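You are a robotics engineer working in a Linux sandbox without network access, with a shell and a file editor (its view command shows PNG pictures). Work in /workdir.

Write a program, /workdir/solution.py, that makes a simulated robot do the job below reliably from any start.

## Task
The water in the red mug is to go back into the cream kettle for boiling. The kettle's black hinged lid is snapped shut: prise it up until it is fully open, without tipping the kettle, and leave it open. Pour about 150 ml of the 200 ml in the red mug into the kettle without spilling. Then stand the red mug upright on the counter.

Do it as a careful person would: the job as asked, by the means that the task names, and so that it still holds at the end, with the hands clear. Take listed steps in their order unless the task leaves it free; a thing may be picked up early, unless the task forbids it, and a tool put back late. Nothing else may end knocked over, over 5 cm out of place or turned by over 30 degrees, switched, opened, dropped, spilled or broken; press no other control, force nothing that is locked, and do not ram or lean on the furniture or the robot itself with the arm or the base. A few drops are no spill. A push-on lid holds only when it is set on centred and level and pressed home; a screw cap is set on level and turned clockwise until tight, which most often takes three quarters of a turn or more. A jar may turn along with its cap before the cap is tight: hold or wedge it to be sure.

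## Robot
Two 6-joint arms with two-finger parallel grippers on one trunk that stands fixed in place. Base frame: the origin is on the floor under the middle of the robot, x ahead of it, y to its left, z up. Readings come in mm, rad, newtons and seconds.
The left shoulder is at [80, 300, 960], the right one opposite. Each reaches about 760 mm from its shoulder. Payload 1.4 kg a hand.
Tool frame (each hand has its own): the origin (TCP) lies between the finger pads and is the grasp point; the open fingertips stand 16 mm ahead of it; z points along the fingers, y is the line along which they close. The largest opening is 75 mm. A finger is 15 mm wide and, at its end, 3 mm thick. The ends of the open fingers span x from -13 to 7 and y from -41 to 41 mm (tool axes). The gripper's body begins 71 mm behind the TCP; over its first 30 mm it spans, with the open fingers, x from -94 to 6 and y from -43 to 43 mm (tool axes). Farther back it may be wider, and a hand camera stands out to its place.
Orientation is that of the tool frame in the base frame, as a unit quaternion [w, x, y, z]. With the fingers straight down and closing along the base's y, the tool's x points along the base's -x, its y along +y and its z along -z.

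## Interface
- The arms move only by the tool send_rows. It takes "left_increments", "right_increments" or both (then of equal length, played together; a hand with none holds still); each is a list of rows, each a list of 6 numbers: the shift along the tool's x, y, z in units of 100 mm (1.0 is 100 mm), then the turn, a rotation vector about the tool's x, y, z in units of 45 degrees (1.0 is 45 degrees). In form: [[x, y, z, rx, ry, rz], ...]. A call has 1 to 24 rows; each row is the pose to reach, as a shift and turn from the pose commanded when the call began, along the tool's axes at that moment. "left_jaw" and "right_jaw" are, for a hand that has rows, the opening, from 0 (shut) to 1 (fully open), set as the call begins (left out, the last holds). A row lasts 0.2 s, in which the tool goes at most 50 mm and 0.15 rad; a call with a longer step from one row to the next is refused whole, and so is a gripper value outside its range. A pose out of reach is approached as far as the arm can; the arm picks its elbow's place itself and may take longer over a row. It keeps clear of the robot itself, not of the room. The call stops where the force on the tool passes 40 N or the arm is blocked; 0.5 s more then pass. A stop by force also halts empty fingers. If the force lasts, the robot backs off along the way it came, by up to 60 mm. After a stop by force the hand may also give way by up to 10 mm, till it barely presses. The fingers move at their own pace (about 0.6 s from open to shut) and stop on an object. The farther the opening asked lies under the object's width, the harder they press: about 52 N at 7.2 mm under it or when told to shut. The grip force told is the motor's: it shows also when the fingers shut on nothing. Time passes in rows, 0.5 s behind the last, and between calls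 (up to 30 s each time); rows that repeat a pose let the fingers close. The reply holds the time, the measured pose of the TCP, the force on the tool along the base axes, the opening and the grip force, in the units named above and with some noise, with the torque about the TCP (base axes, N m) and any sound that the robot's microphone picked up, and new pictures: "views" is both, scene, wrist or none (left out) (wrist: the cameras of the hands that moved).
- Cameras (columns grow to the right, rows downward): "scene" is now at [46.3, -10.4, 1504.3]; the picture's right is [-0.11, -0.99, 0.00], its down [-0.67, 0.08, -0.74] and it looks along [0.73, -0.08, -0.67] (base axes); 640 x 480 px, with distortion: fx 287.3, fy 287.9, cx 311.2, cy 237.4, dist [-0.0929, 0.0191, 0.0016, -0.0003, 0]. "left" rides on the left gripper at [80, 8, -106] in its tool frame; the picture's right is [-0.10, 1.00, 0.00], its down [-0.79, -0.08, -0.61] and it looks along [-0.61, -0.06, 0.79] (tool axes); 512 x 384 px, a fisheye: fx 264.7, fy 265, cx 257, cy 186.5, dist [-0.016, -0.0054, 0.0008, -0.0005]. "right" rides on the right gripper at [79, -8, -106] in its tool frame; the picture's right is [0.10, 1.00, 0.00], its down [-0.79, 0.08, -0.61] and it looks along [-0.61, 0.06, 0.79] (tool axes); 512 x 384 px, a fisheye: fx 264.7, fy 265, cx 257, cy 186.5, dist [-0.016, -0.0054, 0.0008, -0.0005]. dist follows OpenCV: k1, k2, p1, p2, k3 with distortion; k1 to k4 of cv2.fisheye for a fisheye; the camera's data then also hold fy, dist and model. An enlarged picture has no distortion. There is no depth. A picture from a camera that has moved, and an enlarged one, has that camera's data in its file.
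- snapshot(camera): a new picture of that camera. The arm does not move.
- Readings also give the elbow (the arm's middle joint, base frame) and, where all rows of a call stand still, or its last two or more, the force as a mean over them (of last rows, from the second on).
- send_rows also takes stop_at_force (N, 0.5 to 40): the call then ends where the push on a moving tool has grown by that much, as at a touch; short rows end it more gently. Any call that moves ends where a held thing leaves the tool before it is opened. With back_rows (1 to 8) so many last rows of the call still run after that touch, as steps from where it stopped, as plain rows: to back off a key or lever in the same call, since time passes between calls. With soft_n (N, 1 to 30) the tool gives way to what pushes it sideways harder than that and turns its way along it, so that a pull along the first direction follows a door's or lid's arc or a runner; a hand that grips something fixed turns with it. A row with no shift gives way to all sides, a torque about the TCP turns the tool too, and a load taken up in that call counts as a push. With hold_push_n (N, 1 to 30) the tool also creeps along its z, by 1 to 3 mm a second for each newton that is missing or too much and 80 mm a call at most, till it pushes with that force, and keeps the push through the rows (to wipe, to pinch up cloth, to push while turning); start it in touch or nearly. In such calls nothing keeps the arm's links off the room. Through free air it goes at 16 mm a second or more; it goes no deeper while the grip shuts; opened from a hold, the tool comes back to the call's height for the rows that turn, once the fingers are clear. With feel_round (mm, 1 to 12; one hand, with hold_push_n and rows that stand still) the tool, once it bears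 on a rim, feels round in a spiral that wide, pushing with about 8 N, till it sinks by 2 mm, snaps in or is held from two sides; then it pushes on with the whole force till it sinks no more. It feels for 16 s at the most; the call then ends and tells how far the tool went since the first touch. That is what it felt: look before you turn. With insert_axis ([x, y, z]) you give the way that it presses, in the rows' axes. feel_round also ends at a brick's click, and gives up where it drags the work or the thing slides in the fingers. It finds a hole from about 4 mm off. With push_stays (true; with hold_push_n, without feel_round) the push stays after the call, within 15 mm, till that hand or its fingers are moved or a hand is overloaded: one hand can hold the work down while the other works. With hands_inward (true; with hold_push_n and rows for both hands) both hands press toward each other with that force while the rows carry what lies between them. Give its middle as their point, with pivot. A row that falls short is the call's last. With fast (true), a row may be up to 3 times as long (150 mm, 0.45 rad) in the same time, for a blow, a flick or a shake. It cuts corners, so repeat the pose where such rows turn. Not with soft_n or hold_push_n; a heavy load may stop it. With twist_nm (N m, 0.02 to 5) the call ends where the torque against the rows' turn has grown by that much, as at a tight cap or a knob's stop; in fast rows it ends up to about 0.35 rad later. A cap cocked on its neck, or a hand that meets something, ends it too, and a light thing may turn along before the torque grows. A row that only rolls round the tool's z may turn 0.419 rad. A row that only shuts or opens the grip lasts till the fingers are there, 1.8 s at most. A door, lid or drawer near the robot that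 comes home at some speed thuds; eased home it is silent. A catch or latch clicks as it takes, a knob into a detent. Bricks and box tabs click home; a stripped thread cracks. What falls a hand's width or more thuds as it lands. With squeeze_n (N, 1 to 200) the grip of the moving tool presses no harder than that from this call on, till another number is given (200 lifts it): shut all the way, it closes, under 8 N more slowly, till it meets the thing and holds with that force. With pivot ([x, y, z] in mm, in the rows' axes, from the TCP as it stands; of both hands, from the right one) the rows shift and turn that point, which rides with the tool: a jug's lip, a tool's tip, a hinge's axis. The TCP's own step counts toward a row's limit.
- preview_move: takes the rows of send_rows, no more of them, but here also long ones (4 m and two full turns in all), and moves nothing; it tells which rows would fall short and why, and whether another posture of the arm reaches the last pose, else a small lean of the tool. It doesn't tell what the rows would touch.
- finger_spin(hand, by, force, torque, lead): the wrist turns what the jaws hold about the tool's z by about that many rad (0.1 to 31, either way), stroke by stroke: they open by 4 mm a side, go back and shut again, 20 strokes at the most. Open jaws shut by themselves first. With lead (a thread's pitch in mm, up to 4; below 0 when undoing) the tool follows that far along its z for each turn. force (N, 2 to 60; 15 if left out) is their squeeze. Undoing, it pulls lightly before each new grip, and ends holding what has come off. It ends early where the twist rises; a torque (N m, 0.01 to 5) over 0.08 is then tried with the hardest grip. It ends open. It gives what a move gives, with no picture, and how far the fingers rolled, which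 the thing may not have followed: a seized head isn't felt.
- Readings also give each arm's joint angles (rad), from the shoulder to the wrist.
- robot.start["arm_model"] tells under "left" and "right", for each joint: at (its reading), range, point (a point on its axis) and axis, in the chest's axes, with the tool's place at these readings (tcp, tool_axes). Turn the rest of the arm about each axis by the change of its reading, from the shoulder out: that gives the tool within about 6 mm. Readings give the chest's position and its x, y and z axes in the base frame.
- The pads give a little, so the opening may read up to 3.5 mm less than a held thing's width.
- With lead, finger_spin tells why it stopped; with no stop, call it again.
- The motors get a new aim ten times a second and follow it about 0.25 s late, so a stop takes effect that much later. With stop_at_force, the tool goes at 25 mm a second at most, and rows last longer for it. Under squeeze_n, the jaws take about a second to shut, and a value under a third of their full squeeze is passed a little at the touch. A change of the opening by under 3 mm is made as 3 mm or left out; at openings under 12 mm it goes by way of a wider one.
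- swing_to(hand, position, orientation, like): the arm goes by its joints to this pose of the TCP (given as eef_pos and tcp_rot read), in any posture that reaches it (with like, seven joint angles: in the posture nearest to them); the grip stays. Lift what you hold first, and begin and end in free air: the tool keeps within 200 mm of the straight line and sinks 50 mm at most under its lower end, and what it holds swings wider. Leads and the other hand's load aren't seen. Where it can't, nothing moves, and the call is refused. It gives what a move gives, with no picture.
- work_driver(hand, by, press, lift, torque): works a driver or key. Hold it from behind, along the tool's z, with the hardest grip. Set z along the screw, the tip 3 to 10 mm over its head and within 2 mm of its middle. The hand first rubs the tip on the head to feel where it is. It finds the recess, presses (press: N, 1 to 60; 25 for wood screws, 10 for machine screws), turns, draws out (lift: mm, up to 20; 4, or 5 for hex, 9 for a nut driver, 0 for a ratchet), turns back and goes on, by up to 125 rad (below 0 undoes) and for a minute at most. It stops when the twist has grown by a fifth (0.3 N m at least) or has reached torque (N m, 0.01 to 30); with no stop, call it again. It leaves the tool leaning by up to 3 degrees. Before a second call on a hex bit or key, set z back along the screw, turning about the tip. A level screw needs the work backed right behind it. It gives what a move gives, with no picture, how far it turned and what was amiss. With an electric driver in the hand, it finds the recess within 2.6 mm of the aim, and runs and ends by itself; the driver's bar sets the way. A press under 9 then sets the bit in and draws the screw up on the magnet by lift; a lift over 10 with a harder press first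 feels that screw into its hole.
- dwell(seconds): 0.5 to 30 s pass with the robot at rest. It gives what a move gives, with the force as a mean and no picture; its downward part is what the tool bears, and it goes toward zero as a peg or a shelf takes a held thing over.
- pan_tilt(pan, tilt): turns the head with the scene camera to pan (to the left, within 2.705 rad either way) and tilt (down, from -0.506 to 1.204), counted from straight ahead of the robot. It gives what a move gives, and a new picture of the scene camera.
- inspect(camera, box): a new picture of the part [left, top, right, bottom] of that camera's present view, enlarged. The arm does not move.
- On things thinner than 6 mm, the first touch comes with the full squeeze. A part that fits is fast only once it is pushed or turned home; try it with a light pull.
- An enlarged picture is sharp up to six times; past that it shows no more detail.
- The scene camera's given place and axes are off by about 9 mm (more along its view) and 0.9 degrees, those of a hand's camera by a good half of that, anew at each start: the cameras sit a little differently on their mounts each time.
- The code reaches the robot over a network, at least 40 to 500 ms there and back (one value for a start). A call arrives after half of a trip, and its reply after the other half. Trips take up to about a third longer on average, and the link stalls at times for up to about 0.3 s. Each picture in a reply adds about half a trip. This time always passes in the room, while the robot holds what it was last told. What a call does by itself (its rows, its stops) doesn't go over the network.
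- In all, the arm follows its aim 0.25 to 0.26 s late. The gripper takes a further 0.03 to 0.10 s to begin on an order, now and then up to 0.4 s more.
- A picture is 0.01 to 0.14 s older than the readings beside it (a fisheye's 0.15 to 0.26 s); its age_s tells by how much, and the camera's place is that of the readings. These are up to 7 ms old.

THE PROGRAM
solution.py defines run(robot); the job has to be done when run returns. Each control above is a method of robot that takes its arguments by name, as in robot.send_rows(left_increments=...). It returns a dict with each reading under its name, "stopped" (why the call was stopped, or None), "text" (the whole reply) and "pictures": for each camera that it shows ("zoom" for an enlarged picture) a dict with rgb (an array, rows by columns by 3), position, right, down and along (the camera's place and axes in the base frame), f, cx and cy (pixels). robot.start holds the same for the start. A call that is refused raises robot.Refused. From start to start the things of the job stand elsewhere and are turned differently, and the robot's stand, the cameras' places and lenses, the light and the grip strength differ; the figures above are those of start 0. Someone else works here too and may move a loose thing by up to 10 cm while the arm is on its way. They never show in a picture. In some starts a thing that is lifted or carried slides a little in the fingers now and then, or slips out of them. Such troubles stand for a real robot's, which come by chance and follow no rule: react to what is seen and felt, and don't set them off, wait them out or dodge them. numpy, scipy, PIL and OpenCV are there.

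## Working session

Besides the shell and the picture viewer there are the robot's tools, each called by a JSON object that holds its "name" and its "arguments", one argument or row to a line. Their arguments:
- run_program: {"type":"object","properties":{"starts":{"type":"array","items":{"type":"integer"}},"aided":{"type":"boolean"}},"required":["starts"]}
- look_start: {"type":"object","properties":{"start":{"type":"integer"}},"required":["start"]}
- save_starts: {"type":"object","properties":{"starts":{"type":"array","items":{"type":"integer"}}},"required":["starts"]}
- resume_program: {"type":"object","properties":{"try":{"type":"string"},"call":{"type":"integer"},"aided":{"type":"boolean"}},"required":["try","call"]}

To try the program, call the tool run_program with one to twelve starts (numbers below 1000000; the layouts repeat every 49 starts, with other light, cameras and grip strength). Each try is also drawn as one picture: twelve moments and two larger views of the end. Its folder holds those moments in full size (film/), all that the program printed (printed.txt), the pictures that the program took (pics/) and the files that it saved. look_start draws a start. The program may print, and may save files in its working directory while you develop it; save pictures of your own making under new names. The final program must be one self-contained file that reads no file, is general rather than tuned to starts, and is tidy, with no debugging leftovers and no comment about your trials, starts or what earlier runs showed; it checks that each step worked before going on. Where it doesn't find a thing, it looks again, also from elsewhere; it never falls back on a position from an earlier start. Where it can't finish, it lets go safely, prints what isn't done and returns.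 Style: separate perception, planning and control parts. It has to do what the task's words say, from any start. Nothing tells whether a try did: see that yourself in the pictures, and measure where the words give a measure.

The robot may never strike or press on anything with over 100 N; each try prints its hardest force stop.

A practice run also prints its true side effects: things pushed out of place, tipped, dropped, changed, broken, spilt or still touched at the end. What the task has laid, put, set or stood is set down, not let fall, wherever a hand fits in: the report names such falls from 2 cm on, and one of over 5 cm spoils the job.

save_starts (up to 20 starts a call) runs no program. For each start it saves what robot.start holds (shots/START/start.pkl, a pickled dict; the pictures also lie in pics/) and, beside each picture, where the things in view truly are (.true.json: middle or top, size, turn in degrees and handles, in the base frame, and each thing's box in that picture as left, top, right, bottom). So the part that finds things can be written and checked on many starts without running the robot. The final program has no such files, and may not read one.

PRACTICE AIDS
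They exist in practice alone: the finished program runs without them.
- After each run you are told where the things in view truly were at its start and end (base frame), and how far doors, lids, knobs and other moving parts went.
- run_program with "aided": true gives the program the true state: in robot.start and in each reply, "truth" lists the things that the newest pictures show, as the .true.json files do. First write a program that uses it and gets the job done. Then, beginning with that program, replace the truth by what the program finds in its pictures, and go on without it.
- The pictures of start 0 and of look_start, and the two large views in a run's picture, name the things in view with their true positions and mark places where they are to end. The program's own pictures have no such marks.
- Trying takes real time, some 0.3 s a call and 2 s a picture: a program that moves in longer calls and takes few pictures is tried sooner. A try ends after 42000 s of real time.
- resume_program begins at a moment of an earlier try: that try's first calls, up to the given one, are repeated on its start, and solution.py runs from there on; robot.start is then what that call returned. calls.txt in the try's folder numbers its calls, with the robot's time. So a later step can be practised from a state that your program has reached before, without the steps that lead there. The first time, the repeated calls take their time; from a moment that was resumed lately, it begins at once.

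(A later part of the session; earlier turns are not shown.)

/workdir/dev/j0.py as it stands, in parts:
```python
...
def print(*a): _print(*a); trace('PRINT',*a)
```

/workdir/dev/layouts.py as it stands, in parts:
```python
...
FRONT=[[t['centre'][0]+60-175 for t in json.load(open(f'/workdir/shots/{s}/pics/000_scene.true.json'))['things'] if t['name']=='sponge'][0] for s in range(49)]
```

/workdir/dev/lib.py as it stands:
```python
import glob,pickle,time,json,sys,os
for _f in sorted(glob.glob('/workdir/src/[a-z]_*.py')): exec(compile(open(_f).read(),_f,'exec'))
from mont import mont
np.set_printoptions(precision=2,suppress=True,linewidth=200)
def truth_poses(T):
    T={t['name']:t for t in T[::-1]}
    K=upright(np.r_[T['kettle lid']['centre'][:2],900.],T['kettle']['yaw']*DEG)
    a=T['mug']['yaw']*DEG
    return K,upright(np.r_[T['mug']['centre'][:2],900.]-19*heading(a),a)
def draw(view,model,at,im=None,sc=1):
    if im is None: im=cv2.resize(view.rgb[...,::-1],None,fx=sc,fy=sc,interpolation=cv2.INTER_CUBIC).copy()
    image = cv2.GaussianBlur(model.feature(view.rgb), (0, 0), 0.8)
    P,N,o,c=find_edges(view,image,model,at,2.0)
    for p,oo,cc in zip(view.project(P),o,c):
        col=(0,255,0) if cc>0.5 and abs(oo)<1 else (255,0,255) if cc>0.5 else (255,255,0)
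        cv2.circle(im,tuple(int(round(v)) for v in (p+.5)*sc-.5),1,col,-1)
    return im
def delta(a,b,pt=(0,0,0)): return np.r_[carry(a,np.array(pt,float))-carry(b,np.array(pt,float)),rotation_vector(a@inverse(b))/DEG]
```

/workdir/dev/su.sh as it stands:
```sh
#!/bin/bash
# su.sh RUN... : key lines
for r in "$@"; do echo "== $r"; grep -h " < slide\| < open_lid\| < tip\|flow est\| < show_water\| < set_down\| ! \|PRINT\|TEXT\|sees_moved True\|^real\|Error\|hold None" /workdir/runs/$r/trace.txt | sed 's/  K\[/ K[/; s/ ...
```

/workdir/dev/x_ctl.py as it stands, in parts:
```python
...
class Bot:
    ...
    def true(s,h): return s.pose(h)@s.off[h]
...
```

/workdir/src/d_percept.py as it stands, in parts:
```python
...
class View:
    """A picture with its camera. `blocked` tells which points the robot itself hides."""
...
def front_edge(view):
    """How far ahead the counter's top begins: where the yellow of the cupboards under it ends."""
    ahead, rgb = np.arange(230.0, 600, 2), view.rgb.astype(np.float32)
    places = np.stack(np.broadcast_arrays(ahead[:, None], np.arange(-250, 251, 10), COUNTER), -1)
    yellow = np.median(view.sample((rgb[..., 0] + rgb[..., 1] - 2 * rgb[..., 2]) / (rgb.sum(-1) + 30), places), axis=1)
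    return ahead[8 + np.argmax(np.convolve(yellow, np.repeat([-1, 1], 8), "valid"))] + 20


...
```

```bash
cd /workdir; cat src/e_plan.py
```

```text
# ======================================================================================
# Planning
# ======================================================================================

ENOUGH, PLENTY = 6.0, 14.0  # ease: degrees from a joint's limit, or mm from an obstacle


def grid(*values):
    """Every combination of some values, as one array for each."""
    return [column.ravel() for column in np.meshgrid(*values, indexing="ij")]


def parked_joints(side):
    """An arm out to its side, where it hides nothing from the head."""
    return np.array([0.9 * SIDE[side], -0.1, 1.75, 1.3, 0, 0])


def finger_balls(opening):
    """Balls (x, y, z, radius) that fill the fingers, in the tool frame."""
    one = np.array([(0, 2, 12, 5), (-20, 4, -8, 6), (0, 7, -25, 7), (-38, 7, -24, 7), (-4, 12, -45, 12), (-56, 12, -46, 12)])
    one = one + (0, opening / 2, 0, 0)
    return np.r_[one, one * (1, -1, 1, 1)]


def body_balls(opening):
    """Balls that fill the gripper's body, its motor and its camera."""
    reach = max(45.0, opening / 2 + 31) - 15
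    plate = [(x, y, -78, 19) for x in (-10, -44, -79) for y in (-reach, 0, reach)]
    rest = [(-44, 0, -115, 32), (-44, 0, -145, 32), (-80, 0, -108, 17),
            (5, 0, -122, 13), (30, 0, -121, 14), (55, 0, -120, 16), (88, 0, -118, 24)]
    return np.array(plate + rest, float)


def hand_balls(opening):
    return np.r_[body_balls(opening), finger_balls(opening)]


def mug_balls(mug):
    """Balls that fill a mug at a pose."""
    middles = [26 * heading(angle) + z * Z for angle in np.arange(0, 360, 40) * DEG for z in (12, 48, 84)]
    return np.insert(carry(mug, middles), 3, 15, axis=1)


def arm_balls(side, q):
    """Middles and radii of balls that fill the arm's links."""
    shoulder, elbow, knuckle, wrist = np.moveaxis(forward(side, q)[1], -2, 0)
    back = unit(np.cross(wrist - knuckle, heading(q[..., 0] + np.pi / 2)))
    middles = [wrist, wrist + 55 * back, knuckle, knuckle + 45 * back]
    middles += [elbow + share * (knuckle - elbow) for share in (0, 0.2, 0.4, 0.6, 0.8)]
    middles += [shoulder + share * (elbow - shoulder) for share in (0.45, 0.7)]
    return np.stack(middles, -2), np.array([38, 44, 44, 38, 58, 52, 45, 42, 42, 48, 50], float)


class Room(NamedTuple):
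    """What an arm has to keep clear of. The counter begins at `front`; beyond `back` it holds other crockery."""
    kettle: np.ndarray = None
    lid: float = 0.0
    mug: np.ndarray = None
    front: float = 300.0
    back: float = 500.0

    def distance(self, points, side):
        other = "right" if side == "left" else "left"
        parked, joints = forward(other, parked_joints(other))
        parts = [box_distance(points, (self.front - 40, -900, 0), (1200, 900, COUNTER)),
                 box_distance(points, (self.back, -900, 0), (1200, 900, COUNTER + 100)),
                 box_distance(points, (600, -900, 0), (1200, -400, 1220)),  # the appliances
                 box_distance(points, (-200, -70, 0), (50, 70, 1700)),  # the mast of the head
                 polyline_distance(points, np.r_[joints[:3], [place_of(parked)]]) - 80,
                 900 - points[..., 0]]
        if self.kettle is not None:
            parts.append(Kettle(self.lid).distance(carry(inverse(self.kettle), points)))
        if self.mug is not None:
            parts.append(Mug().distance(carry(inverse(self.mug), points)))
        return np.minimum.reduce(parts)

    def clearance(self, side, q, tools, balls):
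        middles, radii = arm_balls(side, q)
        points = np.concatenate([carry(tools, balls[:, :3]), middles], -2)
        return (self.distance(points, side) - np.r_[balls[:, 3], radii]).min(-1)


def ease(posture, stages):
    """How easily an arm takes the poses of some stages, for each of many candidates.

    A stage is the tool's poses, the room then, the balls that fill the hand, and the clearance to keep in hand.
    """
    solved = [posture.joints(tools) for tools, *_ in stages]
    least = np.minimum(np.min([margin for _, margin in solved], axis=0), PLENTY)
    for (before, _), (after, _) in zip(solved, solved[1:]):
        least[np.abs(after - before).max(-1) > 80 * DEG] = -np.inf
    for (q, _), (tools, room, balls, keep) in zip(solved, stages):
        left = least > 0
        if left.any():
            least[left] = np.minimum(least[left], room.clearance(posture.side, q[left], tools[left], balls) - keep)
    return least


def find_route(start, end, spread, judge):
    """A short way between two points in any coordinates, along which judge(points) stays large."""
    random, shares = np.random.default_rng(0), np.linspace(0, 1, 9)[1:, None]
    wanted = min(5, judge(np.array([start, end])).min() - 3)
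    for width in (1, 2, 3, 3):
        best = np.linspace(start, end, 4)
        for scale in (width, width, 1.0, 0.6, 0.6, 0.3):
            corners = np.repeat(best[None], 50, axis=0)
            corners[1:, 1:3] += scale * spread * (random.normal(size=(49, 1, len(start))) + 0.7 * random.normal(size=(49, 2, len(start))))
            ways = (corners[:, :-1, None] + shares * np.diff(corners, axis=1)[:, :, None]).reshape(50, -1, len(start))
            steps = norm(np.diff(ways, axis=1, prepend=corners[:, :1]) / spread)
            margins = judge(ways)
            chosen = np.argmin((steps * (1 + (np.maximum(60 - margins, 0) / 15) ** 2 + 5 * np.maximum(10 - margins, 0))).sum(1))
            best = corners[chosen]
        if judge(resample(best, 0.2 * spread.min())).min() > wanted:
            return best
    raise Trouble("no free way for the arm")


def route_empty(posture, room, start, end, opening):
    """Joint angles close together on a free way for an empty hand."""
    def judge(q):
        limits = np.minimum(q - COMMAND_LOW, COMMAND_HIGH - q).min(-1) / DEG
        return np.minimum(room.clearance(posture.side, q, posture.tool(q), hand_balls(opening)), 30 + 6 * limits)

    return resample(find_route(start, end, np.array([0.2, 0.25, 0.25, 0.35, 0.35, 0.35]), judge), 0.03)[1:]


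def route_upright(posture, room, hold, start, end):
    """Poses close together on a free way for the upright mug, which the tool holds at the pose `hold` in it."""
    balls = np.r_[hand_balls(14), mug_balls(inverse(hold))]

    def judge(way):
        tools = upright(way[..., :3], way[..., 3] / 200) @ hold
        q, margin = posture.joints(tools)
        return np.minimum(room.clearance(posture.side, q, tools, balls), 4 * margin)

    ends = [np.r_[place_of(mug), 200 * (np.pi + wrap(yaw_of(mug) - np.pi))] for mug in (start, end)]
    way = resample(find_route(*ends, np.array([50.0, 50, 50, 50]), judge), 10)[1:]
    return upright(way[:, :3], way[:, 3] / 200)


class Prise(NamedTuple):
    """The shut fingers as a blade that goes in at the spout and levers the lid up. Poses are in the kettle's frame.

    The blade lies on one `face`, is turned in its plane by `skew`, and goes in at the slope `steep`.
    """
    side: str
    skew: float
    face: int
    steep: float

    def askew(self):
        """How far the blade, whose one edge slants, points off the kettle's middle plane."""
        return self.skew + 20 * DEG * self.face

    def blade(self, x, z, slope, length=0.0):
        """The blade that slopes down over the point (x, z), reaches `length` beyond it and lies evenly in the spout."""
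        skew, face, slope, askew = (np.asarray(value)[..., None] for value in (self.skew, self.face, slope, self.askew()))
        up, ahead = np.sin(slope) * X + np.cos(slope) * Z, np.cos(slope) * X - np.sin(slope) * Z
        tip = x * X + z * Z + length * ahead + 22 * askew * Y
        return tool_pose(tip, np.cos(skew) * ahead + np.sin(skew) * Y, face * up) @ pose((1, 0, -18))

    def coming(self):
        """The poses on the way to the spout."""
        return [self.blade(-66, 208, 48 * DEG) @ pose(-85 * Z), self.blade(-56, 200, self.steep, -30), self.dipping(-10)]

    def dipping(self, depth):
        return self.blade(-53, Kettle.HEIGHT - depth, self.steep)

    def levering(self, slope):
        return pose(np.multiply.outer(-slope / DEG / 10, Z)) @ self.blade(-54, 201, slope, 26)

    def lifting(self, lid):
        x, _, z = carry(Lid(lid).pose, (-22, 0, 187))
        return self.blade(x - 25, z + 3, 8 * DEG, 26)


def plan_prise(postures, room, least=ENOUGH):
    """The best way to prise the lid, or None. The steeper and straighter the blade, the farther it gets under the lid."""
    options = []
    for side, posture in postures.items():
        askew, face, steep = grid(np.arange(-30, 31, 5) * DEG, (1, -1), np.array([50, 55, 60, 66]) * DEG)
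        ways, balls = Prise(side, askew - 20 * DEG * face, face, steep), body_balls(0)
        stages = [(tools, 0) for tools in ways.coming() + [ways.levering(steep)]]
        stages += [(ways.levering(8 * DEG), 5 * DEG), (ways.lifting(45 * DEG), 50 * DEG), (ways.lifting(Lid.FULLY_OPEN), Lid.FULLY_OPEN)]
        eases = ease(posture, [(room.kettle @ tools, room._replace(lid=lid), balls, 0) for tools, lid in stages])
        bites = (0.5 * steep - 0.2 * np.abs(askew)) / DEG - 12.5
        worth = 0.7 * np.minimum(eases, 10) + bites
        options += [(worth[k], Prise(side, ways.skew[k], face[k], steep[k])) for k in np.flatnonzero(np.minimum(eases, bites) > least)]
    return best_of(options)


def best_of(options):
    """Of pairs of a worth and a plan, the plan of most worth; None if there is none."""
    return max(options, key=lambda option: option[0])[1] if options else None


def volume_at(tilt):
    """The ml that stay in the mug at a tilt, with the water standing a millimetre over the lip."""
    across, tilt = np.linspace(-Mug.BORE, Mug.BORE, 281), np.asarray(tilt)[..., None]
    depths = np.maximum(Mug.HEIGHT - Mug.FLOOR + 1 / np.cos(tilt) - np.tan(tilt) * (Mug.BORE - across), 0)
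    return depths @ (2 * np.sqrt(Mug.BORE ** 2 - across ** 2)) * (across[1] - across[0]) / 1000


def tilt_leaving(volume):
    tilts = np.arange(0, 89, 0.25) * DEG
    return np.interp(-volume, -volume_at(tilts), tilts)


def pinch(place, toward, pitch):
    """The tool at a place, with its fingers pointing to a bearing and pitched down, and closing level."""
    pitch = np.asarray(pitch)[..., None]
    return tool_pose(place, np.cos(pitch) * heading(toward) - np.sin(pitch) * Z, heading(toward + np.pi / 2))


def backed_off(tool, back, up):
    return pose(up * Z) @ tool @ pose(-back * Z)


class Grasp(NamedTuple):
    """The tool's pose in a thing's frame, the way there (mm back and up), the opening for it, and the widths of a good grip."""
    hold: np.ndarray
    way: tuple
    opening: float
    widths: tuple

    def tools(self):
        return [backed_off(self.hold, back, up) for back, up in self.way]


HANDLE_HOLD = pinch((61, 0, 56), np.pi, 31 * DEG)
DROOPING_HOLD = pinch((58, 0, 58), np.pi, 23 * DEG)  # the same once the full mug hangs in the fingers
BY_HANDLE = Grasp(HANDLE_HOLD, ((90, 25), (45, 5), (10, 0)), 48, (9, 18))
by_rim = partial(Grasp, way=((50, 45), (20, 23)), opening=26, widths=(1.5, 14))
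by_kettle_handle = partial(Grasp, way=((80, 0), (40, 0)), opening=50, widths=(15, 30))


class Pour(NamedTuple):
    """The mug tilts toward the bearing `toward` in the kettle's frame, with its handle at `handle` from that way.

    Its lip keeps `shy` from the middle of the mouth, away from the lid, and `lift` over the lowest way.
    """
    toward: float
    handle: float
    shy: float
    lift: float

    def mug(self, tilt):
        """The mug's pose in the kettle's frame. The lip goes well in, since a thin stream runs back under the mug."""
        ahead = np.interp(tilt / DEG, [0, 25, 38, 50], [-130, -60, -12, 4])
        height = np.interp(tilt / DEG, [0, 25, 38, 50, 60, 75], [56, 72, 84, 70, 53, 32]) + self.lift
        lip = np.multiply.outer(Kettle.HEIGHT + height, Z) - np.multiply.outer(self.shy, X) + ahead * heading(self.toward)
        return upright(lip, self.toward) @ pose(axes=rotation(tilt * Y)) @ upright((-38, 0, -Mug.HEIGHT), self.handle)


def hanging(posture, tools, hold):
    """How far the tool with the full mug lies from its command. At about 80 mm the robot takes the arm to be blocked."""
    q = posture.joints(tools)[0]
    commands = q - sag(posture.side, q, Mug.weight_with(STATED_FILL), carry(inverse(hold), Mug.CENTRE))
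    return gap(forward(posture.side, commands)[0], tools)[0]


def plan_pour(posture, room, hold, least):
    """The best way for an arm to pour into the open kettle, or None."""
    handles = np.array([60, 75, 90, 105, 120]) * DEG
    ways = Pour(*grid(np.arange(0, 360, 10) * DEG, np.r_[handles, -handles], (10.0, 16, 22), (0.0, 12, 24)))
    room, balls = room._replace(lid=Lid.FULLY_OPEN, mug=None), np.r_[hand_balls(14), mug_balls(inverse(hold))]
    tools = np.array([room.kettle @ ways.mug(tilt * DEG) @ hold for tilt in (0, 25, 38, 50, 60, 74)])
    eases = ease(posture, [(stage, room, balls, 3) for stage in tools])
    if eases.max() <= least:
        return None
    hangs = np.full(len(eases), np.inf)
    hangs[eases > least] = hanging(posture, tools[:3, eases > least], hold).max(0)
    worth = eases - 0.6 * np.maximum(hangs - 55, 0) - ways.lift / 5 - ways.shy / 3 - 6 * np.abs(np.cos(ways.handle))
    return best_of([(worth[k], Pour(*(column[k] for column in ways))) for k in np.flatnonzero(hangs < 84 - 3 * least)])


def ease_of_taking(posture, room, mugs):
    """How easily an arm takes mugs at some poses by the handle and lifts them."""
    tools, room, balls = mugs @ HANDLE_HOLD, room._replace(mug=None), hand_balls(BY_HANDLE.opening)
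    return ease(posture, [(mugs @ BY_HANDLE.tools()[0], room, balls, 16), (tools, room, balls, 0), (pose(70 * Z) @ tools, room, balls, 16)])


def plan_showing(posture, room, hold, eye):
    """A pose of the held mug at which the head sees deep into it past the hand, or None."""
    x, y, z, turn = grid((320, 360, 400, 440), (-200, -120, -40, 40, 120), (975, 1030), np.arange(45, 316, 15) * DEG)
    places = np.c_[x, y, z]
    mugs = upright(places, bearing(places - eye) + turn)
    eases = ease(posture, [(mugs @ hold, room, np.r_[hand_balls(14), mug_balls(inverse(hold))], 20)])
    depth = 2 * Mug.BORE * (eye[2] - z - Mug.HEIGHT) / norm((places - eye)[:, :2])
    worth = eases + np.minimum(depth, 95) - 0.02 * norm(places - place_of(room.kettle))
    return best_of([(worth[k], mugs[k]) for k in np.flatnonzero((eases > ENOUGH) & (np.cos(turn) > -0.6))])


def standing_hold(hold):
    """The tool's pose in a standing mug's frame that lies nearest to a hold and keeps the camera off the counter."""
    for _ in range(30):
        if carry(hold, body_balls(0)[-1, :3])[2] > 30:
            break
        hold = hold @ pose(axes=rotation(DEG * Y))
    return hold


class Slide(NamedTuple):
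    """An arm takes a thing and slides it over the counter to the pose `goal`."""
    side: str
    grasp: Grasp
    goal: np.ndarray


def between(start, goal, share):
    """The upright pose a share of the way from one to another."""
    return upright(place_of(start) + share * (place_of(goal) - place_of(start)),
                   yaw_of(start) + share * wrap(yaw_of(goal) - yaw_of(start)))


def rim_hold(around, toward, pitch):
    """The tool in the mug's frame with its wall between the fingertips, which stay over the water."""
    depth, ahead = (np.interp(pitch / DEG, [33, 45, 60, 75], values)[:, None] for values in ([18, 22, 24, 24], [10, 6, -2, -10]))
    corner = (Mug.RADIUS + Mug.BORE) / 2 * heading(around) + ahead * heading(toward) + (Mug.HEIGHT - depth) * Z
    return pinch(corner, toward, pitch) @ pose((-7, 0, -16))


def mug_goals(postures, room, pourers):
    """Poses to slide the mug to that bring its handle into, or nearer to, the reach of an arm that can pour; and their costs."""
    x, y, _ = place_of(room.mug)
    inner = np.clip(max(room.front + 80, 500) - x, -130, 30)
    steps = np.unique(np.round(np.array(grid((0, inner / 2, inner), (-80, -40, 0, 40, 80))).T, -1), axis=0)
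    step, turn = grid(range(len(steps)), np.arange(-180, 180, 10) * DEG)
    goals = upright(np.insert((x, y) + steps[step], 2, COUNTER, axis=1), yaw_of(room.mug) + turn)
    apart = Kettle(room.lid).distance(carry(inverse(room.kettle), place_of(goals) + 50 * Z))
    good = np.max([ease_of_taking(postures[side], room, goals) for side in pourers], axis=0) >= PLENTY
    good &= np.roll(good.reshape(-1, 36), 1, 1).ravel() & np.roll(good.reshape(-1, 36), -1, 1).ravel() & (apart > 100)
    if not good.any():
        return goals[:0], np.zeros(0)
    rest = (np.abs(wrap(turn[:, None] - turn[good])) / DEG + norm(steps[step][:, None] - steps[step][good])).min(1)
    costs = 25 * (rest > 0) + 0.3 * rest + 0.05 * np.abs(turn) / DEG + 0.05 * norm(steps[step]) + 0.01 * steps[step, 0]
    chosen = (rest < rest[(turn == 0) & ~steps[step].any(1)].min()) & (np.abs(turn) < 135 * DEG) & (apart > 90) | good
    return goals[chosen], costs[chosen]


def plan_mug_slide(postures, room, pourers):
    """The best slide of the mug, by its rim or its handle, toward an arm that can pour; or None."""
    goals, costs = mug_goals(postures, room, pourers)
    if not len(goals):
        return None
    mugs = [between(room.mug, goals, share) for share in (0, 0.33, 0.67, 1)]
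    around, way, pitch = grid(np.arange(30, 331, 15) * DEG, (1, -1), np.array([33, 45, 60, 75]) * DEG)
    rims = by_rim(rim_hold(around, around + way * np.pi / 2, pitch))
    (far, near), bare, balls, options = rims.tools(), room._replace(mug=None), body_balls(rims.opening), []
    for side, posture in postures.items():
        eases = np.min([ease_of_taking(posture, room, mug) for mug in mugs], axis=0)
        options += [(eases[k] - costs[k] + 8, Slide(side, BY_HANDLE, goals[k])) for k in np.flatnonzero(eases > ENOUGH)]
        first = ease(posture, [(room.mug @ tools, room, balls, keep) for tools, keep in ((far, 16), (near, 0), (rims.hold, 0))])
        hold, goal = grid(np.flatnonzero(first > ENOUGH), np.arange(len(goals)))
        if len(hold):
            tools = [mug[goal] @ rims.hold[hold] for mug in mugs] + [goals[goal] @ far[hold]]
            eases = np.minimum(first[hold], ease(posture, [(t, bare, balls, 12) for t in tools]))
            worth = eases - costs[goal] + 10 * np.minimum(pitch[hold], 50 * DEG)
            options += [(worth[k], Slide(side, by_rim(rims.hold[hold[k]]), goals[goal[k]])) for k in np.flatnonzero(eases > ENOUGH)]
    return best_of(options)


def plan_kettle_slide(postures, room, goal, shares=(1.0, 0.7, 0.4)):
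    """A slide of the kettle by its handle to a pose, or a share of the way there; None if there is none."""
    aside, pitch = grid(np.arange(-90, 91, 15) * DEG, np.array([15, 30, 45]) * DEG)
    grasps = by_kettle_handle(pinch((124, 0, 120), np.pi + aside, pitch) @ pose(3 * Z))
    holds, far, balls = grasps.hold, grasps.tools()[0], hand_balls(grasps.opening)
    for share in shares:
        kettles, options = [between(room.kettle, goal, part) for part in np.linspace(0, share, 5)], []
        gaps = [Kettle(0.0).distance(carry(inverse(kettle), mug_balls(room.mug)[:, :3])).min() for kettle in kettles]
        if min(gaps) < min(45, gaps[0] - 3):
            continue
        way = [(kettles[0], far)] + [(kettle, holds) for kettle in kettles] + [(kettles[-1], far)]
        for side, posture in postures.items():
            eases = ease(posture, [(kettle @ tools, room._replace(kettle=kettle), balls, 0) for kettle, tools in way])
            worth = eases - 3 * np.abs(aside) - 5 * np.abs(pitch - 25 * DEG)
            options += [(worth[k], Slide(side, by_kettle_handle(holds[k]), kettles[-1])) for k in np.flatnonzero(eases > ENOUGH)]
        if options:
            return best_of(options)
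    return None


def pouring_arms(postures, room, least=ENOUGH):
    """The arms that can pour into the kettle where it stands."""
    return [side for side, posture in postures.items() if plan_pour(posture, room, DROOPING_HOLD, least)]


def workable(postures, room, least):
    """Whether the lid, unless it is open, can be prised and the mug be poured where the kettle stands."""
    return bool((room.lid == Lid.FULLY_OPEN or plan_prise(postures, room, least))
                and pouring_arms(postures, room, min(least, ENOUGH + 2)))


def plan_kettle_turn(postures, room):
    """A slide toward the nearest pose at which the kettle is workable, even if it falls short a little; or None."""
    most = max(place_of(room.kettle)[0] - room.front - Kettle.FOOT_RADIUS - 10, 0)
    turns, pulls = grid(np.arange(-130, 131, 10) * DEG, np.unique(np.minimum((0, 25, 55, 85), most)))
    for least, shares in ((ENOUGH + 4, (1.0,)), (ENOUGH + 1, (1.0,)), (ENOUGH + 1, (0.7, 0.4))):
        for k in np.argsort(np.abs(turns) / DEG + 0.7 * pulls):
            places = [upright(place_of(room.kettle) - pull * X, yaw_of(room.kettle) + turn)
                      for pull, turn in ((pulls[k], turns[k]), (0.7 * pulls[k], turns[k] - np.sign(turns[k]) * 8 * DEG))]
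            slide = plan_kettle_slide(postures, room._replace(lid=Lid.FULLY_OPEN), places[0], shares)
            if slide and all(workable(postures, room._replace(kettle=kettle), least) for kettle in places):
                return slide
    return None
```

```bash
cd /workdir; ls runs/034_start49 runs/034_start49/film | head -40; dev/su.sh 034_start49 034_start56 | head -60; cat dev/j0.py | head -70; cat dev/j1.py
```

```text
runs/034_start49:
calls.txt
film
film.png
log.pkl
pics
printed.txt
solution.py
trace.txt

runs/034_start49/film:
00_0s.png
01_28s.png
02_55s.png
03_77s.png
04_111s.png
05_136s.png
06_159s.png
07_201s.png
08_241s.png
09_301s.png
10_357s.png
11_408s.png
== 034_start49
44s #22 < slide left goal [557. 173.] 58 open 50 pitch 15 left [ 3.8  4.9  1.3  0.6 -1.   0.8] K[562. 167.] y59.0 t0 lid -0.0 M[578, -57, 947] y64.0 t0
103s #49 < open_lid left askew -25 face 1 steep 66 K[563. 168.] y59.0 t0 lid 82.0 M[578, -57, 947] y64.0 t0
148s #71 < slide right goal [ 497. -134.] 115 open 26 pitch 45 left [ 2.   0.3 -0.3  0.1 -0.5  0.1] K[563. 168.] y59.0 t0 lid 82.0 M[497, -132, 949] y108.0 t2
206s #103 ! pour_mug Trouble('the mug has slid in the fingers') K[563. 168.] y59.0 t0 lid 82.0 M[488, -126, 979] y107.0 t26
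PRINT Trouble: the mug has slid in the fingers.
227s #115 < set_down 2.2 [ 5.1 -7.1  2.2 -3.7 -4.  -0.6] K[563. 168.] y59.0 t0 lid 82.0 M[503, -143, 954] y110.0 t8
   flow est tilt 74.1 lag [-0.5  0.4 -2.6  0.4  0.4  0.1] K[563. 168.] y59.0 t0 lid 82.0 M[526, 107, 1167] y172.0 t75
317s #161 < tip left [ 20. 105.  10.  12.] 38.0->74.5 K[563. 168.] y59.0 t0 lid 82.0 M[522, 93, 1183] y-180.0 t43
330s #166 < show_water 45.0 K[563. 168.] y59.0 t0 lid 82.0 M[314, 127, 1018] y97.0 t5
344s #172 < set_down 1.2 [ 1.1 -1.7  1.2 -0.8 -0.6 -0.1] K[563. 168.] y59.0 t0 lid 82.0 M[506, -146, 951] y111.0 t5
394s #196 < slide left goal [582. 173.] 128 open 50 pitch 15 left [ 0.9  0.9 -2.4  1.2  0.3 -0.1] K[581. 158.] y122.0 t0 lid 81.8 M[506, -144, 947] y109.0 t0
PRINT Done: the lid is open, about 150 ml are in the kettle and the mug stands on the counter.
real 1078 calls 203 in calls 1037
== 034_start56
55s #27 < open_lid left askew -5 face 1 steep 55 K[556. 188.] y-2.0 t0 lid 82.0 M[683, -161, 947] y-63.0 t0
101s #49 < slide right goal [ 545. -149.] -123 open 26 pitch 33 left [ 3.1 -0.  -1.2 -0.1 -0.1  0.2] K[556. 188.] y-2.0 t0 lid 82.0 M[547, -159, 949] y-119.0 t3
145s #73 ! pour_mug Trouble('the mug cannot be poured as it lies in the hand') K[556. 188.] y-2.0 t0 lid 82.0 M[544, -161, 1011] y-117.0 t7
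PRINT Trouble: the mug cannot be poured as it lies in the hand.
161s #81 < set_down -1.5 [ 0.6 -0.8 -1.5  0.2 -0.7 -0. ] K[556. 188.] y-2.0 t0 lid 82.0 M[551, -157, 947] y-118.0 t0
221s #112 < slide right goal [ 540. -145.] 152 open 48 pitch 31 left [-1.7 -1.5 -3.  -0.5  0.9  0. ] K[556. 188.] y-2.0 t0 lid 82.0 M[535, -131, 948] y152.0 t0
   flow est tilt 73.9 lag [ 1.2 -0.3 -3.8  0.6 -0.   0.3] K[556. 188.] y-2.0 t0 lid 82.0 M[503, 142, 1152] y163.0 t74
308s #159 < tip left [ 70. 120.  10.   0.] 38.0->74.5 K[556. 188.] y-2.0 t0 lid 82.0 M[498, 132, 1171] y178.0 t42
320s #164 < show_water 49.5 K[556. 188.] y-2.0 t0 lid 82.0 M[335, 137, 1032] y97.0 t2
334s #171 < set_down -0.3 [ 0.5 -2.1 -0.3 -0.8 -0.5 -0.3] K[556. 188.] y-2.0 t0 lid 82.0 M[539, -134, 949] y152.0 t2
PRINT Done: the lid is open, about 150 ml are in the kettle and the mug stands on the counter.
real 934 calls 178 in calls 899


_wrap(Job,'survey',lambda s,r: f'K{_p(s.room.kettle)} lid {s.room.lid/DEG:.0f} M{_p(s.room.mug)} water {s.water:.0f}')
_wrap(Job,'slide',lambda s,r,n,p: f'{p.side} goal {_p(p.goal)} open {p.grasp.opening} pitch {np.arcsin(-p.grasp.hold[2,2])/DEG:.0f} left {delta(s.arms[p.side].tool,s.arms[p.side].target)}')
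_wrap(Job,'open_lid',lambda s,r,p: f'{p.side} askew {p.askew()/DEG:.0f} face {p.face} steep {p.steep/DEG:.0f}')
_wrap(Job,'take',lambda s,r,a,*x: f'{a.side} width {a.width}')
_wrap(Job,'pour_mug'); _wrap(Job,'stand_mug'); _wrap(Job,'show_water',lambda s,r,a: r); _wrap(Arm,'set_down',lambda s,r,t: f'{r:.1f} {delta(s.tool,t)}')
_wrap(Job,'tip',lambda s,r,a,p,t0,t1: f'{a.side} {np.array(p)/[DEG,DEG,1,1]} {t0/DEG:.1f}->{t1/DEG:.1f}')
_wrap(Head,'sees_moved',lambda s,r,*a: r)
_h=Arm.holding
def holding(a,v,hold):
    h=_h(a,v,hold)
    if h is None: trace('   hold None w',a.width)
    else: trace('   hold',delta(h,HANDLE_HOLD),'w',a.width,'tilt',round(tilt_of(a.tool@inverse(h))/DEG,1),'lag',delta(a.tool,a.target),'true',TRUTH.get('mug',{}).get('tilt'))
    return h
Arm.holding=holding
_fh=find_held
def find_held(view,mug,pads):
    r=_fh(view,mug,pads); trace('   held',round(r.score,2)); _keep('held',view,guess=mug,found=r.pose,model='Mug',score=r.score,pads=pads); return r
def lid_angle(view,kettle,spread,angles):
    f=[fit(view,Kettle(a),kettle,spread) for a in angles]; sup=np.array([x.support() for x in f]); i=sup.argmax()
    trace('   lid_angle',angles[i]/DEG,sup.round(),round(f[i].score,2),_truth()); _keep('lid',view,guess=kettle,found=f[i].pose,model='Kettle',lid=angles[i],score=f[i].score); return angles[i]
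_lr=lid_rises
def lid_rises(view,kettle):
    lid_angle(view,kettle,spread_of(8,0.06,0.08),np.array([0,7,12,18,24])*DEG); return _lr(view,kettle)
_fs=find_standing
def find_standing(view,model,place):
    r=_fs(view,model,place); trace('   standing',type(model).__name__,round(getattr(model,'lid',0),1),round(r.score,2),round(r.support())); _keep('standing',view,guess=upright(place,0.),found=r.pose,model=type(model).__name__,lid=getattr(model,'lid',0),score=r.score); return r
_s2=Arm.send
def send2(s,aims,opening=None,weights=None,**k):
    if weights is not None and len(weights)>8:
        r=_s2(s,aims,opening,weights,views='wrist',**k); _keep('flow',View(r['pictures'][s.side])); J=JOB[0]
        trace('   flow est tilt',round(tilt_of(s.tool@inverse(J.hold))/DEG,1),'lag',delta(s.tool,s.target),_truth()); return r
    return _s2(s,aims,opening,weights,**k)
Arm.send=send2
_print=print
def print(*a): _print(*a); trace('PRINT',*a)
run=guarded(run)
```

View /workdir/runs/034_start49/film.png

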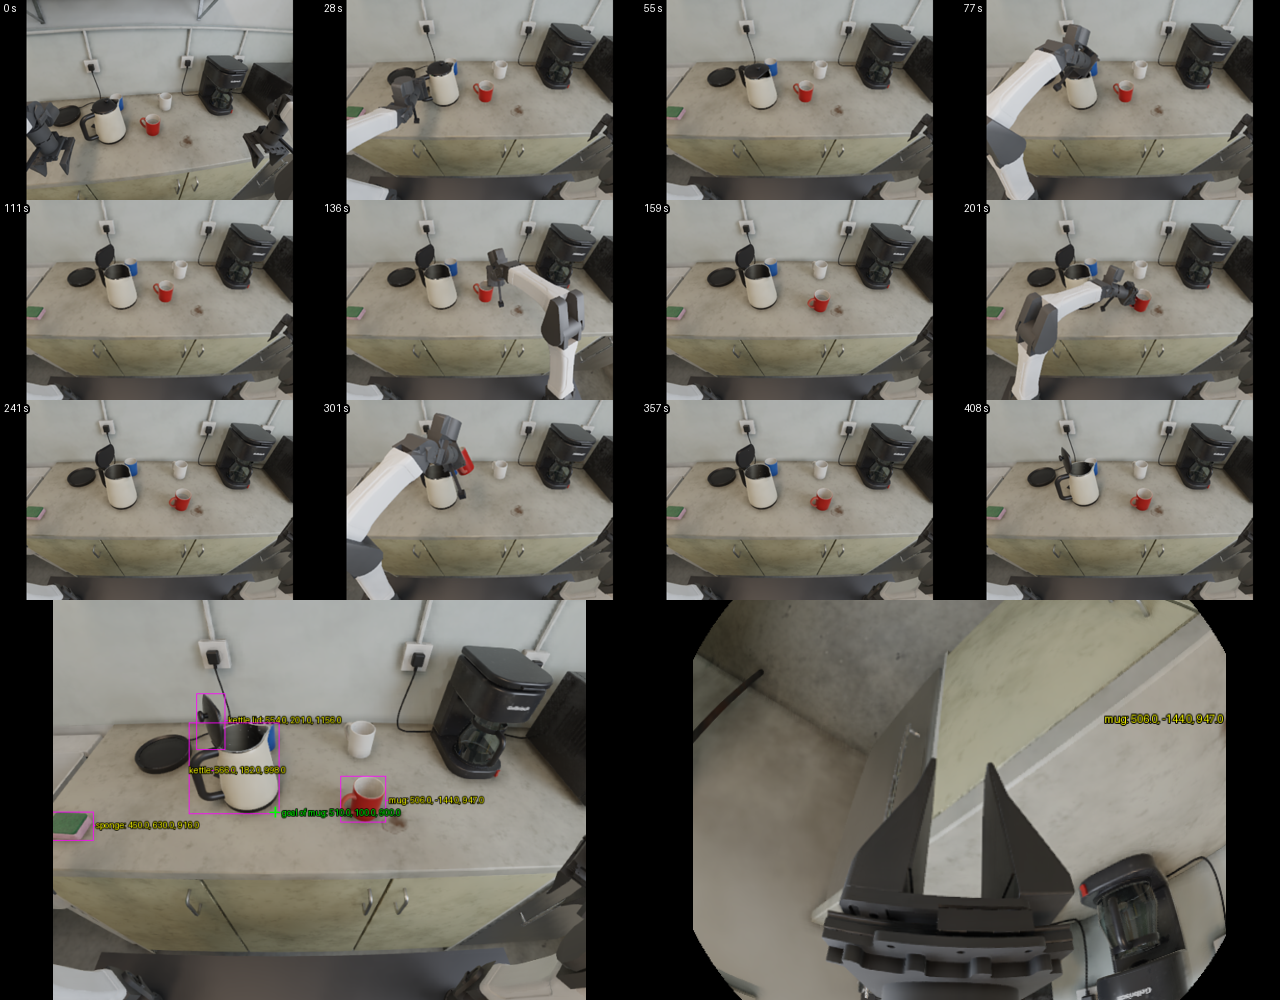

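```bash
cd /workdir; ls shots | wc -l; python3 - <<'E'
import json,glob
for s in (0,1,2,3,10,20):
    f=glob.glob(f'shots/{s}/pics/*scene*.true.json')
    if not f: print(s,'none'); continue
    d=json.load(open(f[0]))
    print(s, json.dumps(d)[:900] if s==0 else [ (k,v) for k,v in (d.items() if isinstance(d,dict) else enumerate(d)) if 'goal' in json.dumps(v) or 'goal' in str(k)].__repr__()[:400])
E
cat runs/034_start49/printed.txt | tail -20 | cut -c1-250
```

```text
49
0 {"time_s": 0.0, "things": [{"name": "kettle lid", "centre": [580.0, 157.0, 1099.0], "handles": [[590.0, 145.0, 1122.0]], "moves": "turns", "axis": [-0.8, -0.6, 0.0], "pivot": [545.0, 204.0, 1099.0], "now": -0.0, "shut_open": [0.0, 82.0], "box": [182, 195, 238, 228]}, {"name": "mug", "centre": [578.0, -57.0, 947.0], "size": [116.0, 78.0, 95.0], "yaw": 64.0, "tilt": 0, "foot_top_z": [900.0, 995.0], "handles": [[601.0, -9.0, 955.0]], "box": [285, 228, 327, 273]}, {"name": "kettle", "centre": [563.0, 180.0, 998.0], "size": [219.0, 156.0, 196.0], "yaw": 127.0, "tilt": 0, "foot_top_z": [900.0, 1096.0], "handles": [[507.0, 255.0, 1013.0]], "box": [162, 196, 258, 292]}, {"name": "tea counter", "top": [510.0, 100.0, 900.0], "size": [1200.0, 300.0], "yaw": -90.0}, {"name": "kettle switch", "centre": [626.0, 257.0, 922.0], "handles": [[628.0, 262.0, 926.0]], "moves": "turns", "axis": [-0.92, 0.4, 0
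1 []
2 []
3 []
10 []
20 []
Trouble: the mug has slid in the fingers.
Done: the lid is open, about 150 ml are in the kettle and the mug stands on the counter.
```

```bash
cd /workdir; python3 - <<'E'
import json,glob
for s in range(49):
    f=glob.glob(f'shots/{s}/pics/*scene*.true.json')
    d=json.load(open(f[0]))
    T={t['name']:t for t in d['things']}
    c=T.get('tea counter'); m=T.get('mug')
    print(s, c and (c['top'],c['size'],c['yaw']), m and m['centre'], 'rel x', c and m and m['centre'][0]-c['top'][0], end=' | ' if s%2==0 else '\n')
E
```

```text
0 ([510.0, 100.0, 900.0], [1200.0, 300.0], -90.0) [578.0, -57.0, 947.0] rel x 68.0 | 1 ([510.0, 0.0, 900.0], [1200.0, 300.0], -90.0) [649.0, -270.0, 947.0] rel x 139.0
2 ([560.0, 50.0, 900.0], [1200.0, 300.0], -90.0) [618.0, -118.0, 947.0] rel x 58.0 | 3 ([510.0, 50.0, 900.0], [1200.0, 300.0], -90.0) [630.0, 100.0, 947.0] rel x 120.0
4 ([560.0, 100.0, 900.0], [1200.0, 300.0], -90.0) [448.0, 37.0, 947.0] rel x -112.0 | 5 ([510.0, 50.0, 900.0], [1200.0, 300.0], -90.0) [433.0, -167.0, 947.0] rel x -77.0
6 ([560.0, 50.0, 900.0], [1200.0, 300.0], -90.0) [687.0, 100.0, 947.0] rel x 127.0 | 7 ([660.0, -50.0, 900.0], [1200.0, 300.0], -90.0) [850.0, -273.0, 947.0] rel x 190.0
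8 ([560.0, 100.0, 900.0], [1200.0, 300.0], -90.0) [478.0, -73.0, 947.0] rel x -82.0 | 9 ([610.0, 0.0, 900.0], [1200.0, 300.0], -90.0) [739.0, 50.0, 947.0] rel x 129.0
10 ([560.0, -50.0, 900.0], [1200.0, 300.0], -90.0) [750.0, -263.0, 947.0] rel x 190.0 | 11 ([560.0, 50.0, 900.0], [1200.0, 300.0], -90.0) [557.0, -120.0, 947.0] rel x -3.0
12 ([560.0, -150.0, 900.0], [1200.0, 300.0], -90.0) [409.0, -200.0, 947.0] rel x -151.0 | 13 ([660.0, -150.0, 900.0], [1200.0, 300.0], -90.0) [850.0, -346.0, 947.0] rel x 190.0
14 ([660.0, -50.0, 900.0], [1200.0, 300.0], -90.0) [628.0, -237.0, 947.0] rel x -32.0 | 15 ([660.0, 50.0, 900.0], [1200.0, 300.0], -90.0) [780.0, 100.0, 947.0] rel x 120.0
16 ([510.0, 0.0, 900.0], [1200.0, 300.0], -90.0) [608.0, -178.0, 947.0] rel x 98.0 | 17 ([610.0, 50.0, 900.0], [1200.0, 300.0], -90.0) [725.0, -220.0, 947.0] rel x 115.0
18 ([560.0, 50.0, 900.0], [1200.0, 300.0], -90.0) [707.0, -220.0, 947.0] rel x 147.0 | 19 ([660.0, -150.0, 900.0], [1200.0, 300.0], -90.0) [850.0, -288.0, 947.0] rel x 190.0
20 ([560.0, 0.0, 900.0], [1200.0, 300.0], -90.0) [559.0, -180.0, 947.0] rel x -1.0 | 21 ([560.0, -50.0, 900.0], [1200.0, 300.0], -90.0) [750.0, -197.0, 947.0] rel x 190.0
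22 ([510.0, 50.0, 900.0], [1200.0, 300.0], -90.0) [539.0, -120.0, 947.0] rel x 29.0 | 23 ([660.0, -50.0, 900.0], [1200.0, 300.0], -90.0) [681.0, -152.0, 947.0] rel x 21.0
24 ([560.0, 50.0, 900.0], [1200.0, 300.0], -90.0) [446.0, -32.0, 947.0] rel x -114.0 | 25 ([660.0, -50.0, 900.0], [1200.0, 300.0], -90.0) [528.0, -149.0, 947.0] rel x -132.0
26 ([560.0, 50.0, 900.0], [1200.0, 300.0], -90.0) [714.0, -220.0, 947.0] rel x 154.0 | 27 ([560.0, -150.0, 900.0], [1200.0, 300.0], -90.0) [750.0, -292.0, 947.0] rel x 190.0
28 ([560.0, 50.0, 900.0], [1200.0, 300.0], -90.0) [719.0, -220.0, 947.0] rel x 159.0 | 29 ([510.0, 50.0, 900.0], [1200.0, 300.0], -90.0) [385.0, -111.0, 947.0] rel x -125.0
30 ([660.0, 50.0, 900.0], [1200.0, 300.0], -90.0) [786.0, -220.0, 947.0] rel x 126.0 | 31 ([560.0, 50.0, 900.0], [1200.0, 300.0], -90.0) [492.0, -59.0, 947.0] rel x -68.0
32 ([660.0, 50.0, 900.0], [1200.0, 300.0], -90.0) [803.0, -220.0, 947.0] rel x 143.0 | 33 ([560.0, 0.0, 900.0], [1200.0, 300.0], -90.0) [750.0, -223.0, 947.0] rel x 190.0
34 ([560.0, 50.0, 900.0], [1200.0, 300.0], -90.0) [501.0, -134.0, 947.0] rel x -59.0 | 35 ([660.0, -50.0, 900.0], [1200.0, 300.0], -90.0) [791.0, -320.0, 947.0] rel x 131.0
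36 ([510.0, 0.0, 900.0], [1200.0, 300.0], -90.0) [555.0, -196.0, 947.0] rel x 45.0 | 37 ([660.0, -50.0, 900.0], [1200.0, 300.0], -90.0) [586.0, -198.0, 947.0] rel x -74.0
38 ([610.0, 0.0, 900.0], [1200.0, 300.0], -90.0) [753.0, -270.0, 947.0] rel x 143.0 | 39 ([660.0, -150.0, 900.0], [1200.0, 300.0], -90.0) [850.0, -294.0, 947.0] rel x 190.0
40 ([560.0, 100.0, 900.0], [1200.0, 300.0], -90.0) [431.0, 51.0, 947.0] rel x -129.0 | 41 ([610.0, 0.0, 900.0], [1200.0, 300.0], -90.0) [643.0, -117.0, 947.0] rel x 33.0
42 ([610.0, 0.0, 900.0], [1200.0, 300.0], -90.0) [636.0, -200.0, 947.0] rel x 26.0 | 43 ([560.0, -150.0, 900.0], [1200.0, 300.0], -90.0) [750.0, -286.0, 947.0] rel x 190.0
44 ([660.0, -50.0, 900.0], [1200.0, 300.0], -90.0) [649.0, -170.0, 947.0] rel x -11.0 | 45 ([560.0, -150.0, 900.0], [1200.0, 300.0], -90.0) [750.0, -303.0, 947.0] rel x 190.0
46 ([660.0, -50.0, 900.0], [1200.0, 300.0], -90.0) [791.0, -320.0, 947.0] rel x 131.0 | 47 ([560.0, 50.0, 900.0], [1200.0, 300.0], -90.0) [461.0, -81.0, 947.0] rel x -99.0
48 ([510.0, 100.0, 900.0], [1200.0, 300.0], -90.0) [594.0, -80.0, 947.0] rel x 84.0 | 
```

```bash
cd /workdir; cat dev/m1.py | head -120; cat dev/mall.sh; cat dev/r; cat dev/layouts.py | head -30
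```

```text
# kinematic mock of the whole job
from layouts import *
import traceback
rng=np.random.default_rng(0)
class W: pass
class Mock:
    class Refused(Exception): pass
    def __init__(s,start):
        st=pickle.load(open(f'shots/{start}/start.pkl','rb')); s.T={}; s.w={h:75. for h in SIDE}; s.clock=0; s.n=0; s.wet=0
        for h in SIDE:
            w,x,y,z=st[h+'_tcp_rot']; s.T[h]=pose(st[h+'_eef_pos'],Rotation.from_quat([x,y,z,w]).as_matrix())
        s.start=s.reply()
    def reply(s):
        r=dict(stopped=None)
        for h in SIDE:
            x,y,z,w=Rotation.from_matrix(s.T[h][:3,:3]).as_quat(); r.update({h+'_eef_pos':place_of(s.T[h]),h+'_tcp_rot':[w,x,y,z],h+'_width':s.w[h],h+'_joint angles':[0]*7})
        return r
    def send_rows(s,**k):
        for h in SIDE:
            if h+'_increments' in k:
                rows=np.array(k[h+'_increments']); assert len(rows)<=24; s.clock+=0.2*len(rows)+0.7; s.n+=1
                if W.job.taken: s.wet+=0.2*len(rows)+0.7
                P=pose(rows[:,:3]*100,rotation(rows[:,3:]*45*DEG)); a,b=gap(np.r_[[np.eye(4)],P[:-1]],P); assert a.max()<=50 and b.max()<=0.15
                s.T[h]=s.T[h]@P[-1]
                if h+'_jaw' in k: s.w[h]=k[h+'_jaw']*75
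        return s.reply()
Arm.lead=lambda s,q,w: 0*q+0*np.reshape(w,(-1,1))
Arm.view=lambda s: s.send([s.aim]*2)
Arm.sight=lambda s,v,m,e,sp,least=0: e
def grip(s,a,b): s.send([s.aim]*6,(a+b)/2)
Arm.grip=grip
Arm.holding=lambda s,v,h: pose((-2.5,0,2.5))@HANDLE_HOLD@pose(axes=rotation(-W.droop*DEG*Y))
def set_down(s,tool): s.settle(pose(25*Z)@tool,3); s.move(tool,5); s.bear(0.); s.move(tool,5); return gap(s.tool,tool)[0]
Arm.set_down=set_down
class Wide: eye=np.array([46.,-10,1504])
def turn(s,*a): s.wide=Wide
Head.turn=turn
def noisy(T,k=1): return upright(place_of(T)+k*np.r_[W.bias+rng.normal(size=2)*2,0],yaw_of(T)+k*rng.normal()*1*DEG)
Head.find_kettle=lambda s:(noisy(W.K),W.lid)
Head.find_mug=lambda s:(noisy(W.M),200.)
Head.find_front=lambda s:W.front+W.bias[0]
Head.sees_moved=lambda s,*a:False
Head.read_water=lambda s,m:50.
import lib
lib.lid_rises=lambda *a: True
_slide=Job.slide
def slide(s,name,plan):
    old=getattr(s.room,name); _slide(s,name,plan); goal=plan.goal; k='K' if name=='kettle' else 'M'; T=getattr(W,k)
    got=between(old,goal,rng.uniform(0.88,1.0)); setattr(W,k,upright(place_of(T)+place_of(got)-place_of(old),yaw_of(T)+yaw_of(got)-yaw_of(old))); W.log.append(f'{k}{plan.side[0]}{"h" if plan.grasp is BY_HANDLE else ""}{wrap(yaw_of(goal)-yaw_of(old))/DEG:+.0f}/{gap(goal,old)[0]:.0f}')
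Job.slide=slide
_ol=Job.open_lid
def ol(s,p): _ol(s,p); W.lid=Lid.FULLY_OPEN; W.log.append(f'lid{p.side[0]}{p.askew()/DEG:.0f}/{p.steep/DEG:.0f}')
Job.open_lid=ol
_tip=Job.tip
def tip(s,a,p,*x): _tip(s,a,p,*x); W.log.append(f'hang{hanging(a.posture,s.pouring_tools(p,np.array([0,25,38])*DEG),s.hold).max():.0f} tip{a.side[0]}{(np.array(p)/[DEG,DEG,1,1]).round().astype(int)}')
Job.tip=tip
_sw=Job.show_water
def sw(s,a):
    r=_sw(s,a)
    if r is None: W.log.append('NOSHOW')
    return r
Job.show_water=sw
import builtins
lib.print=lambda *a: W.log.append(' '.join(map(str,a)))
seed=int(os.environ.get('SEED',0))
for st in map(int,sys.argv[1:]):
    rng=np.random.default_rng(st+100*seed); W.K,W.M=LAY[st]; W.lid=0.; W.front=FRONT[st]; W.log=[]; W.bias=rng.normal(size=2)*9; W.droop=rng.uniform(6,14); t=time.time(); r=Mock(st); W.job=Job(r)
    try: W.job.run(); res='ok'
    except Trouble as e: res=f'GIVE UP {e}'
    except Exception: res=' / '.join(traceback.format_exc().strip().split('\n')[-3:])
    K0=LAY[st][0]
    builtins.print(st,res,' '.join(W.log),f'| K {norm(carry(W.K,28*X)-carry(K0,28*X)):.0f} {gap(W.K,K0)[1]/DEG:.0f} | {r.clock:.0f}s wet {r.wet:.0f} n {r.n} cpu {time.time()-t:.0f}',flush=True)
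#!/bin/bash
cd /workdir; export OMP_NUM_THREADS=1 OPENBLAS_NUM_THREADS=1
dev/r m1 $(seq 0 2 48) > out/m1a.txt 2>&1 & dev/r m1 $(seq 1 2 48) > out/m1b.txt 2>&1; wait; cat out/m1a.txt out/m1b.txt | sort -n | cut -c1-330
#!/bin/bash
cd /workdir; exec python3 dev/$1.py "${@:2}"
from lib import *
LAY=[truth_poses(json.load(open(f'/workdir/shots/{s}/pics/000_scene.true.json'))['things']) for s in range(49)]
def clear_kettle(K,lid,T,q,side,opening,fingers=True,knob=False):
    k=Kettle(lid); Ki=inverse(K)
    B=body_balls(opening); A,ra=arm_balls(side,q)
    P=carry(Ki,np.concatenate([carry(T,B[:,:3]),A],-2)); r=np.r_[B[:,3],ra]
    f=lambda P,kn: np.minimum.reduce([k.body_distance(P),k.handle_distance(P),k.lid_distance(P,kn),segment_distance(P,[-50,0,180],[-68,0,184])-13,P[...,2]])
    c=(f(P,True)-r).min(-1)
    F=finger_balls(opening); cf=(f(carry(Ki,carry(T,F[:,:3])),knob)-F[:,3]).min(-1)
    return c,cf
FRONT=[[t['centre'][0]+60-175 for t in json.load(open(f'/workdir/shots/{s}/pics/000_scene.true.json'))['things'] if t['name']=='sponge'][0] for s in range(49)]
```

```bash
cd /workdir; cat > dev/a1.py <<'E'
from layouts import *
out=[]
for s in range(49):
    st=pickle.load(open(f'shots/{s}/start.pkl','rb'))
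    T={t['name']:t for t in json.load(open(f'/workdir/shots/{s}/pics/000_scene.true.json'))['things']}
    cx=T['tea counter']['top'][0]
    f=front_edge(View(st['pictures']['scene']))
    out.append((s,cx,FRONT[s]-cx,f-cx))
print(np.array(out)[:,2].round().tolist()); print(np.array(out)[:,3].round().tolist())
E
dev/r a1; grep -h "survey" runs/034*/trace.txt | head -3 | cut -c1-200; grep -n "front" dev/x_dbg.py | head
```

```text
[-175.0, -175.0, -175.0, -175.0, -175.0, -175.0, -175.0, -175.0, -175.0, -175.0, -175.0, -175.0, -175.0, -175.0, -175.0, -175.0, -175.0, -175.0, -175.0, -175.0, -175.0, -175.0, -175.0, -175.0, -175.0, -175.0, -175.0, -175.0, -175.0, -175.0, -175.0, -175.0, -175.0, -175.0, -175.0, -175.0, -175.0, -175.0, -175.0, -175.0, -175.0, -175.0, -175.0, -175.0, -175.0, -175.0, -175.0, -175.0, -175.0]
[-158.0, -168.0, -166.0, -162.0, -178.0, -190.0, -186.0, -188.0, -168.0, -182.0, -182.0, -184.0, -168.0, -176.0, -176.0, -188.0, -180.0, -198.0, -166.0, -188.0, -166.0, -170.0, -168.0, -180.0, -184.0, -180.0, -178.0, -174.0, -176.0, -172.0, -174.0, -172.0, -170.0, -166.0, -178.0, -184.0, -168.0, -196.0, -180.0, -150.0, -184.0, -174.0, -172.0, -164.0, -186.0, -166.0, -188.0, -186.0, -166.0]
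7s #4 > survey
8s #7 < survey K[601. 119.] 90 lid 0 M[474. -81.] -177 water 196  K[605. 122.] y90.0 t0 lid -0.0 M[461.0, -81.0, 947.0] y-177.0 t0
53s #25 > survey
```

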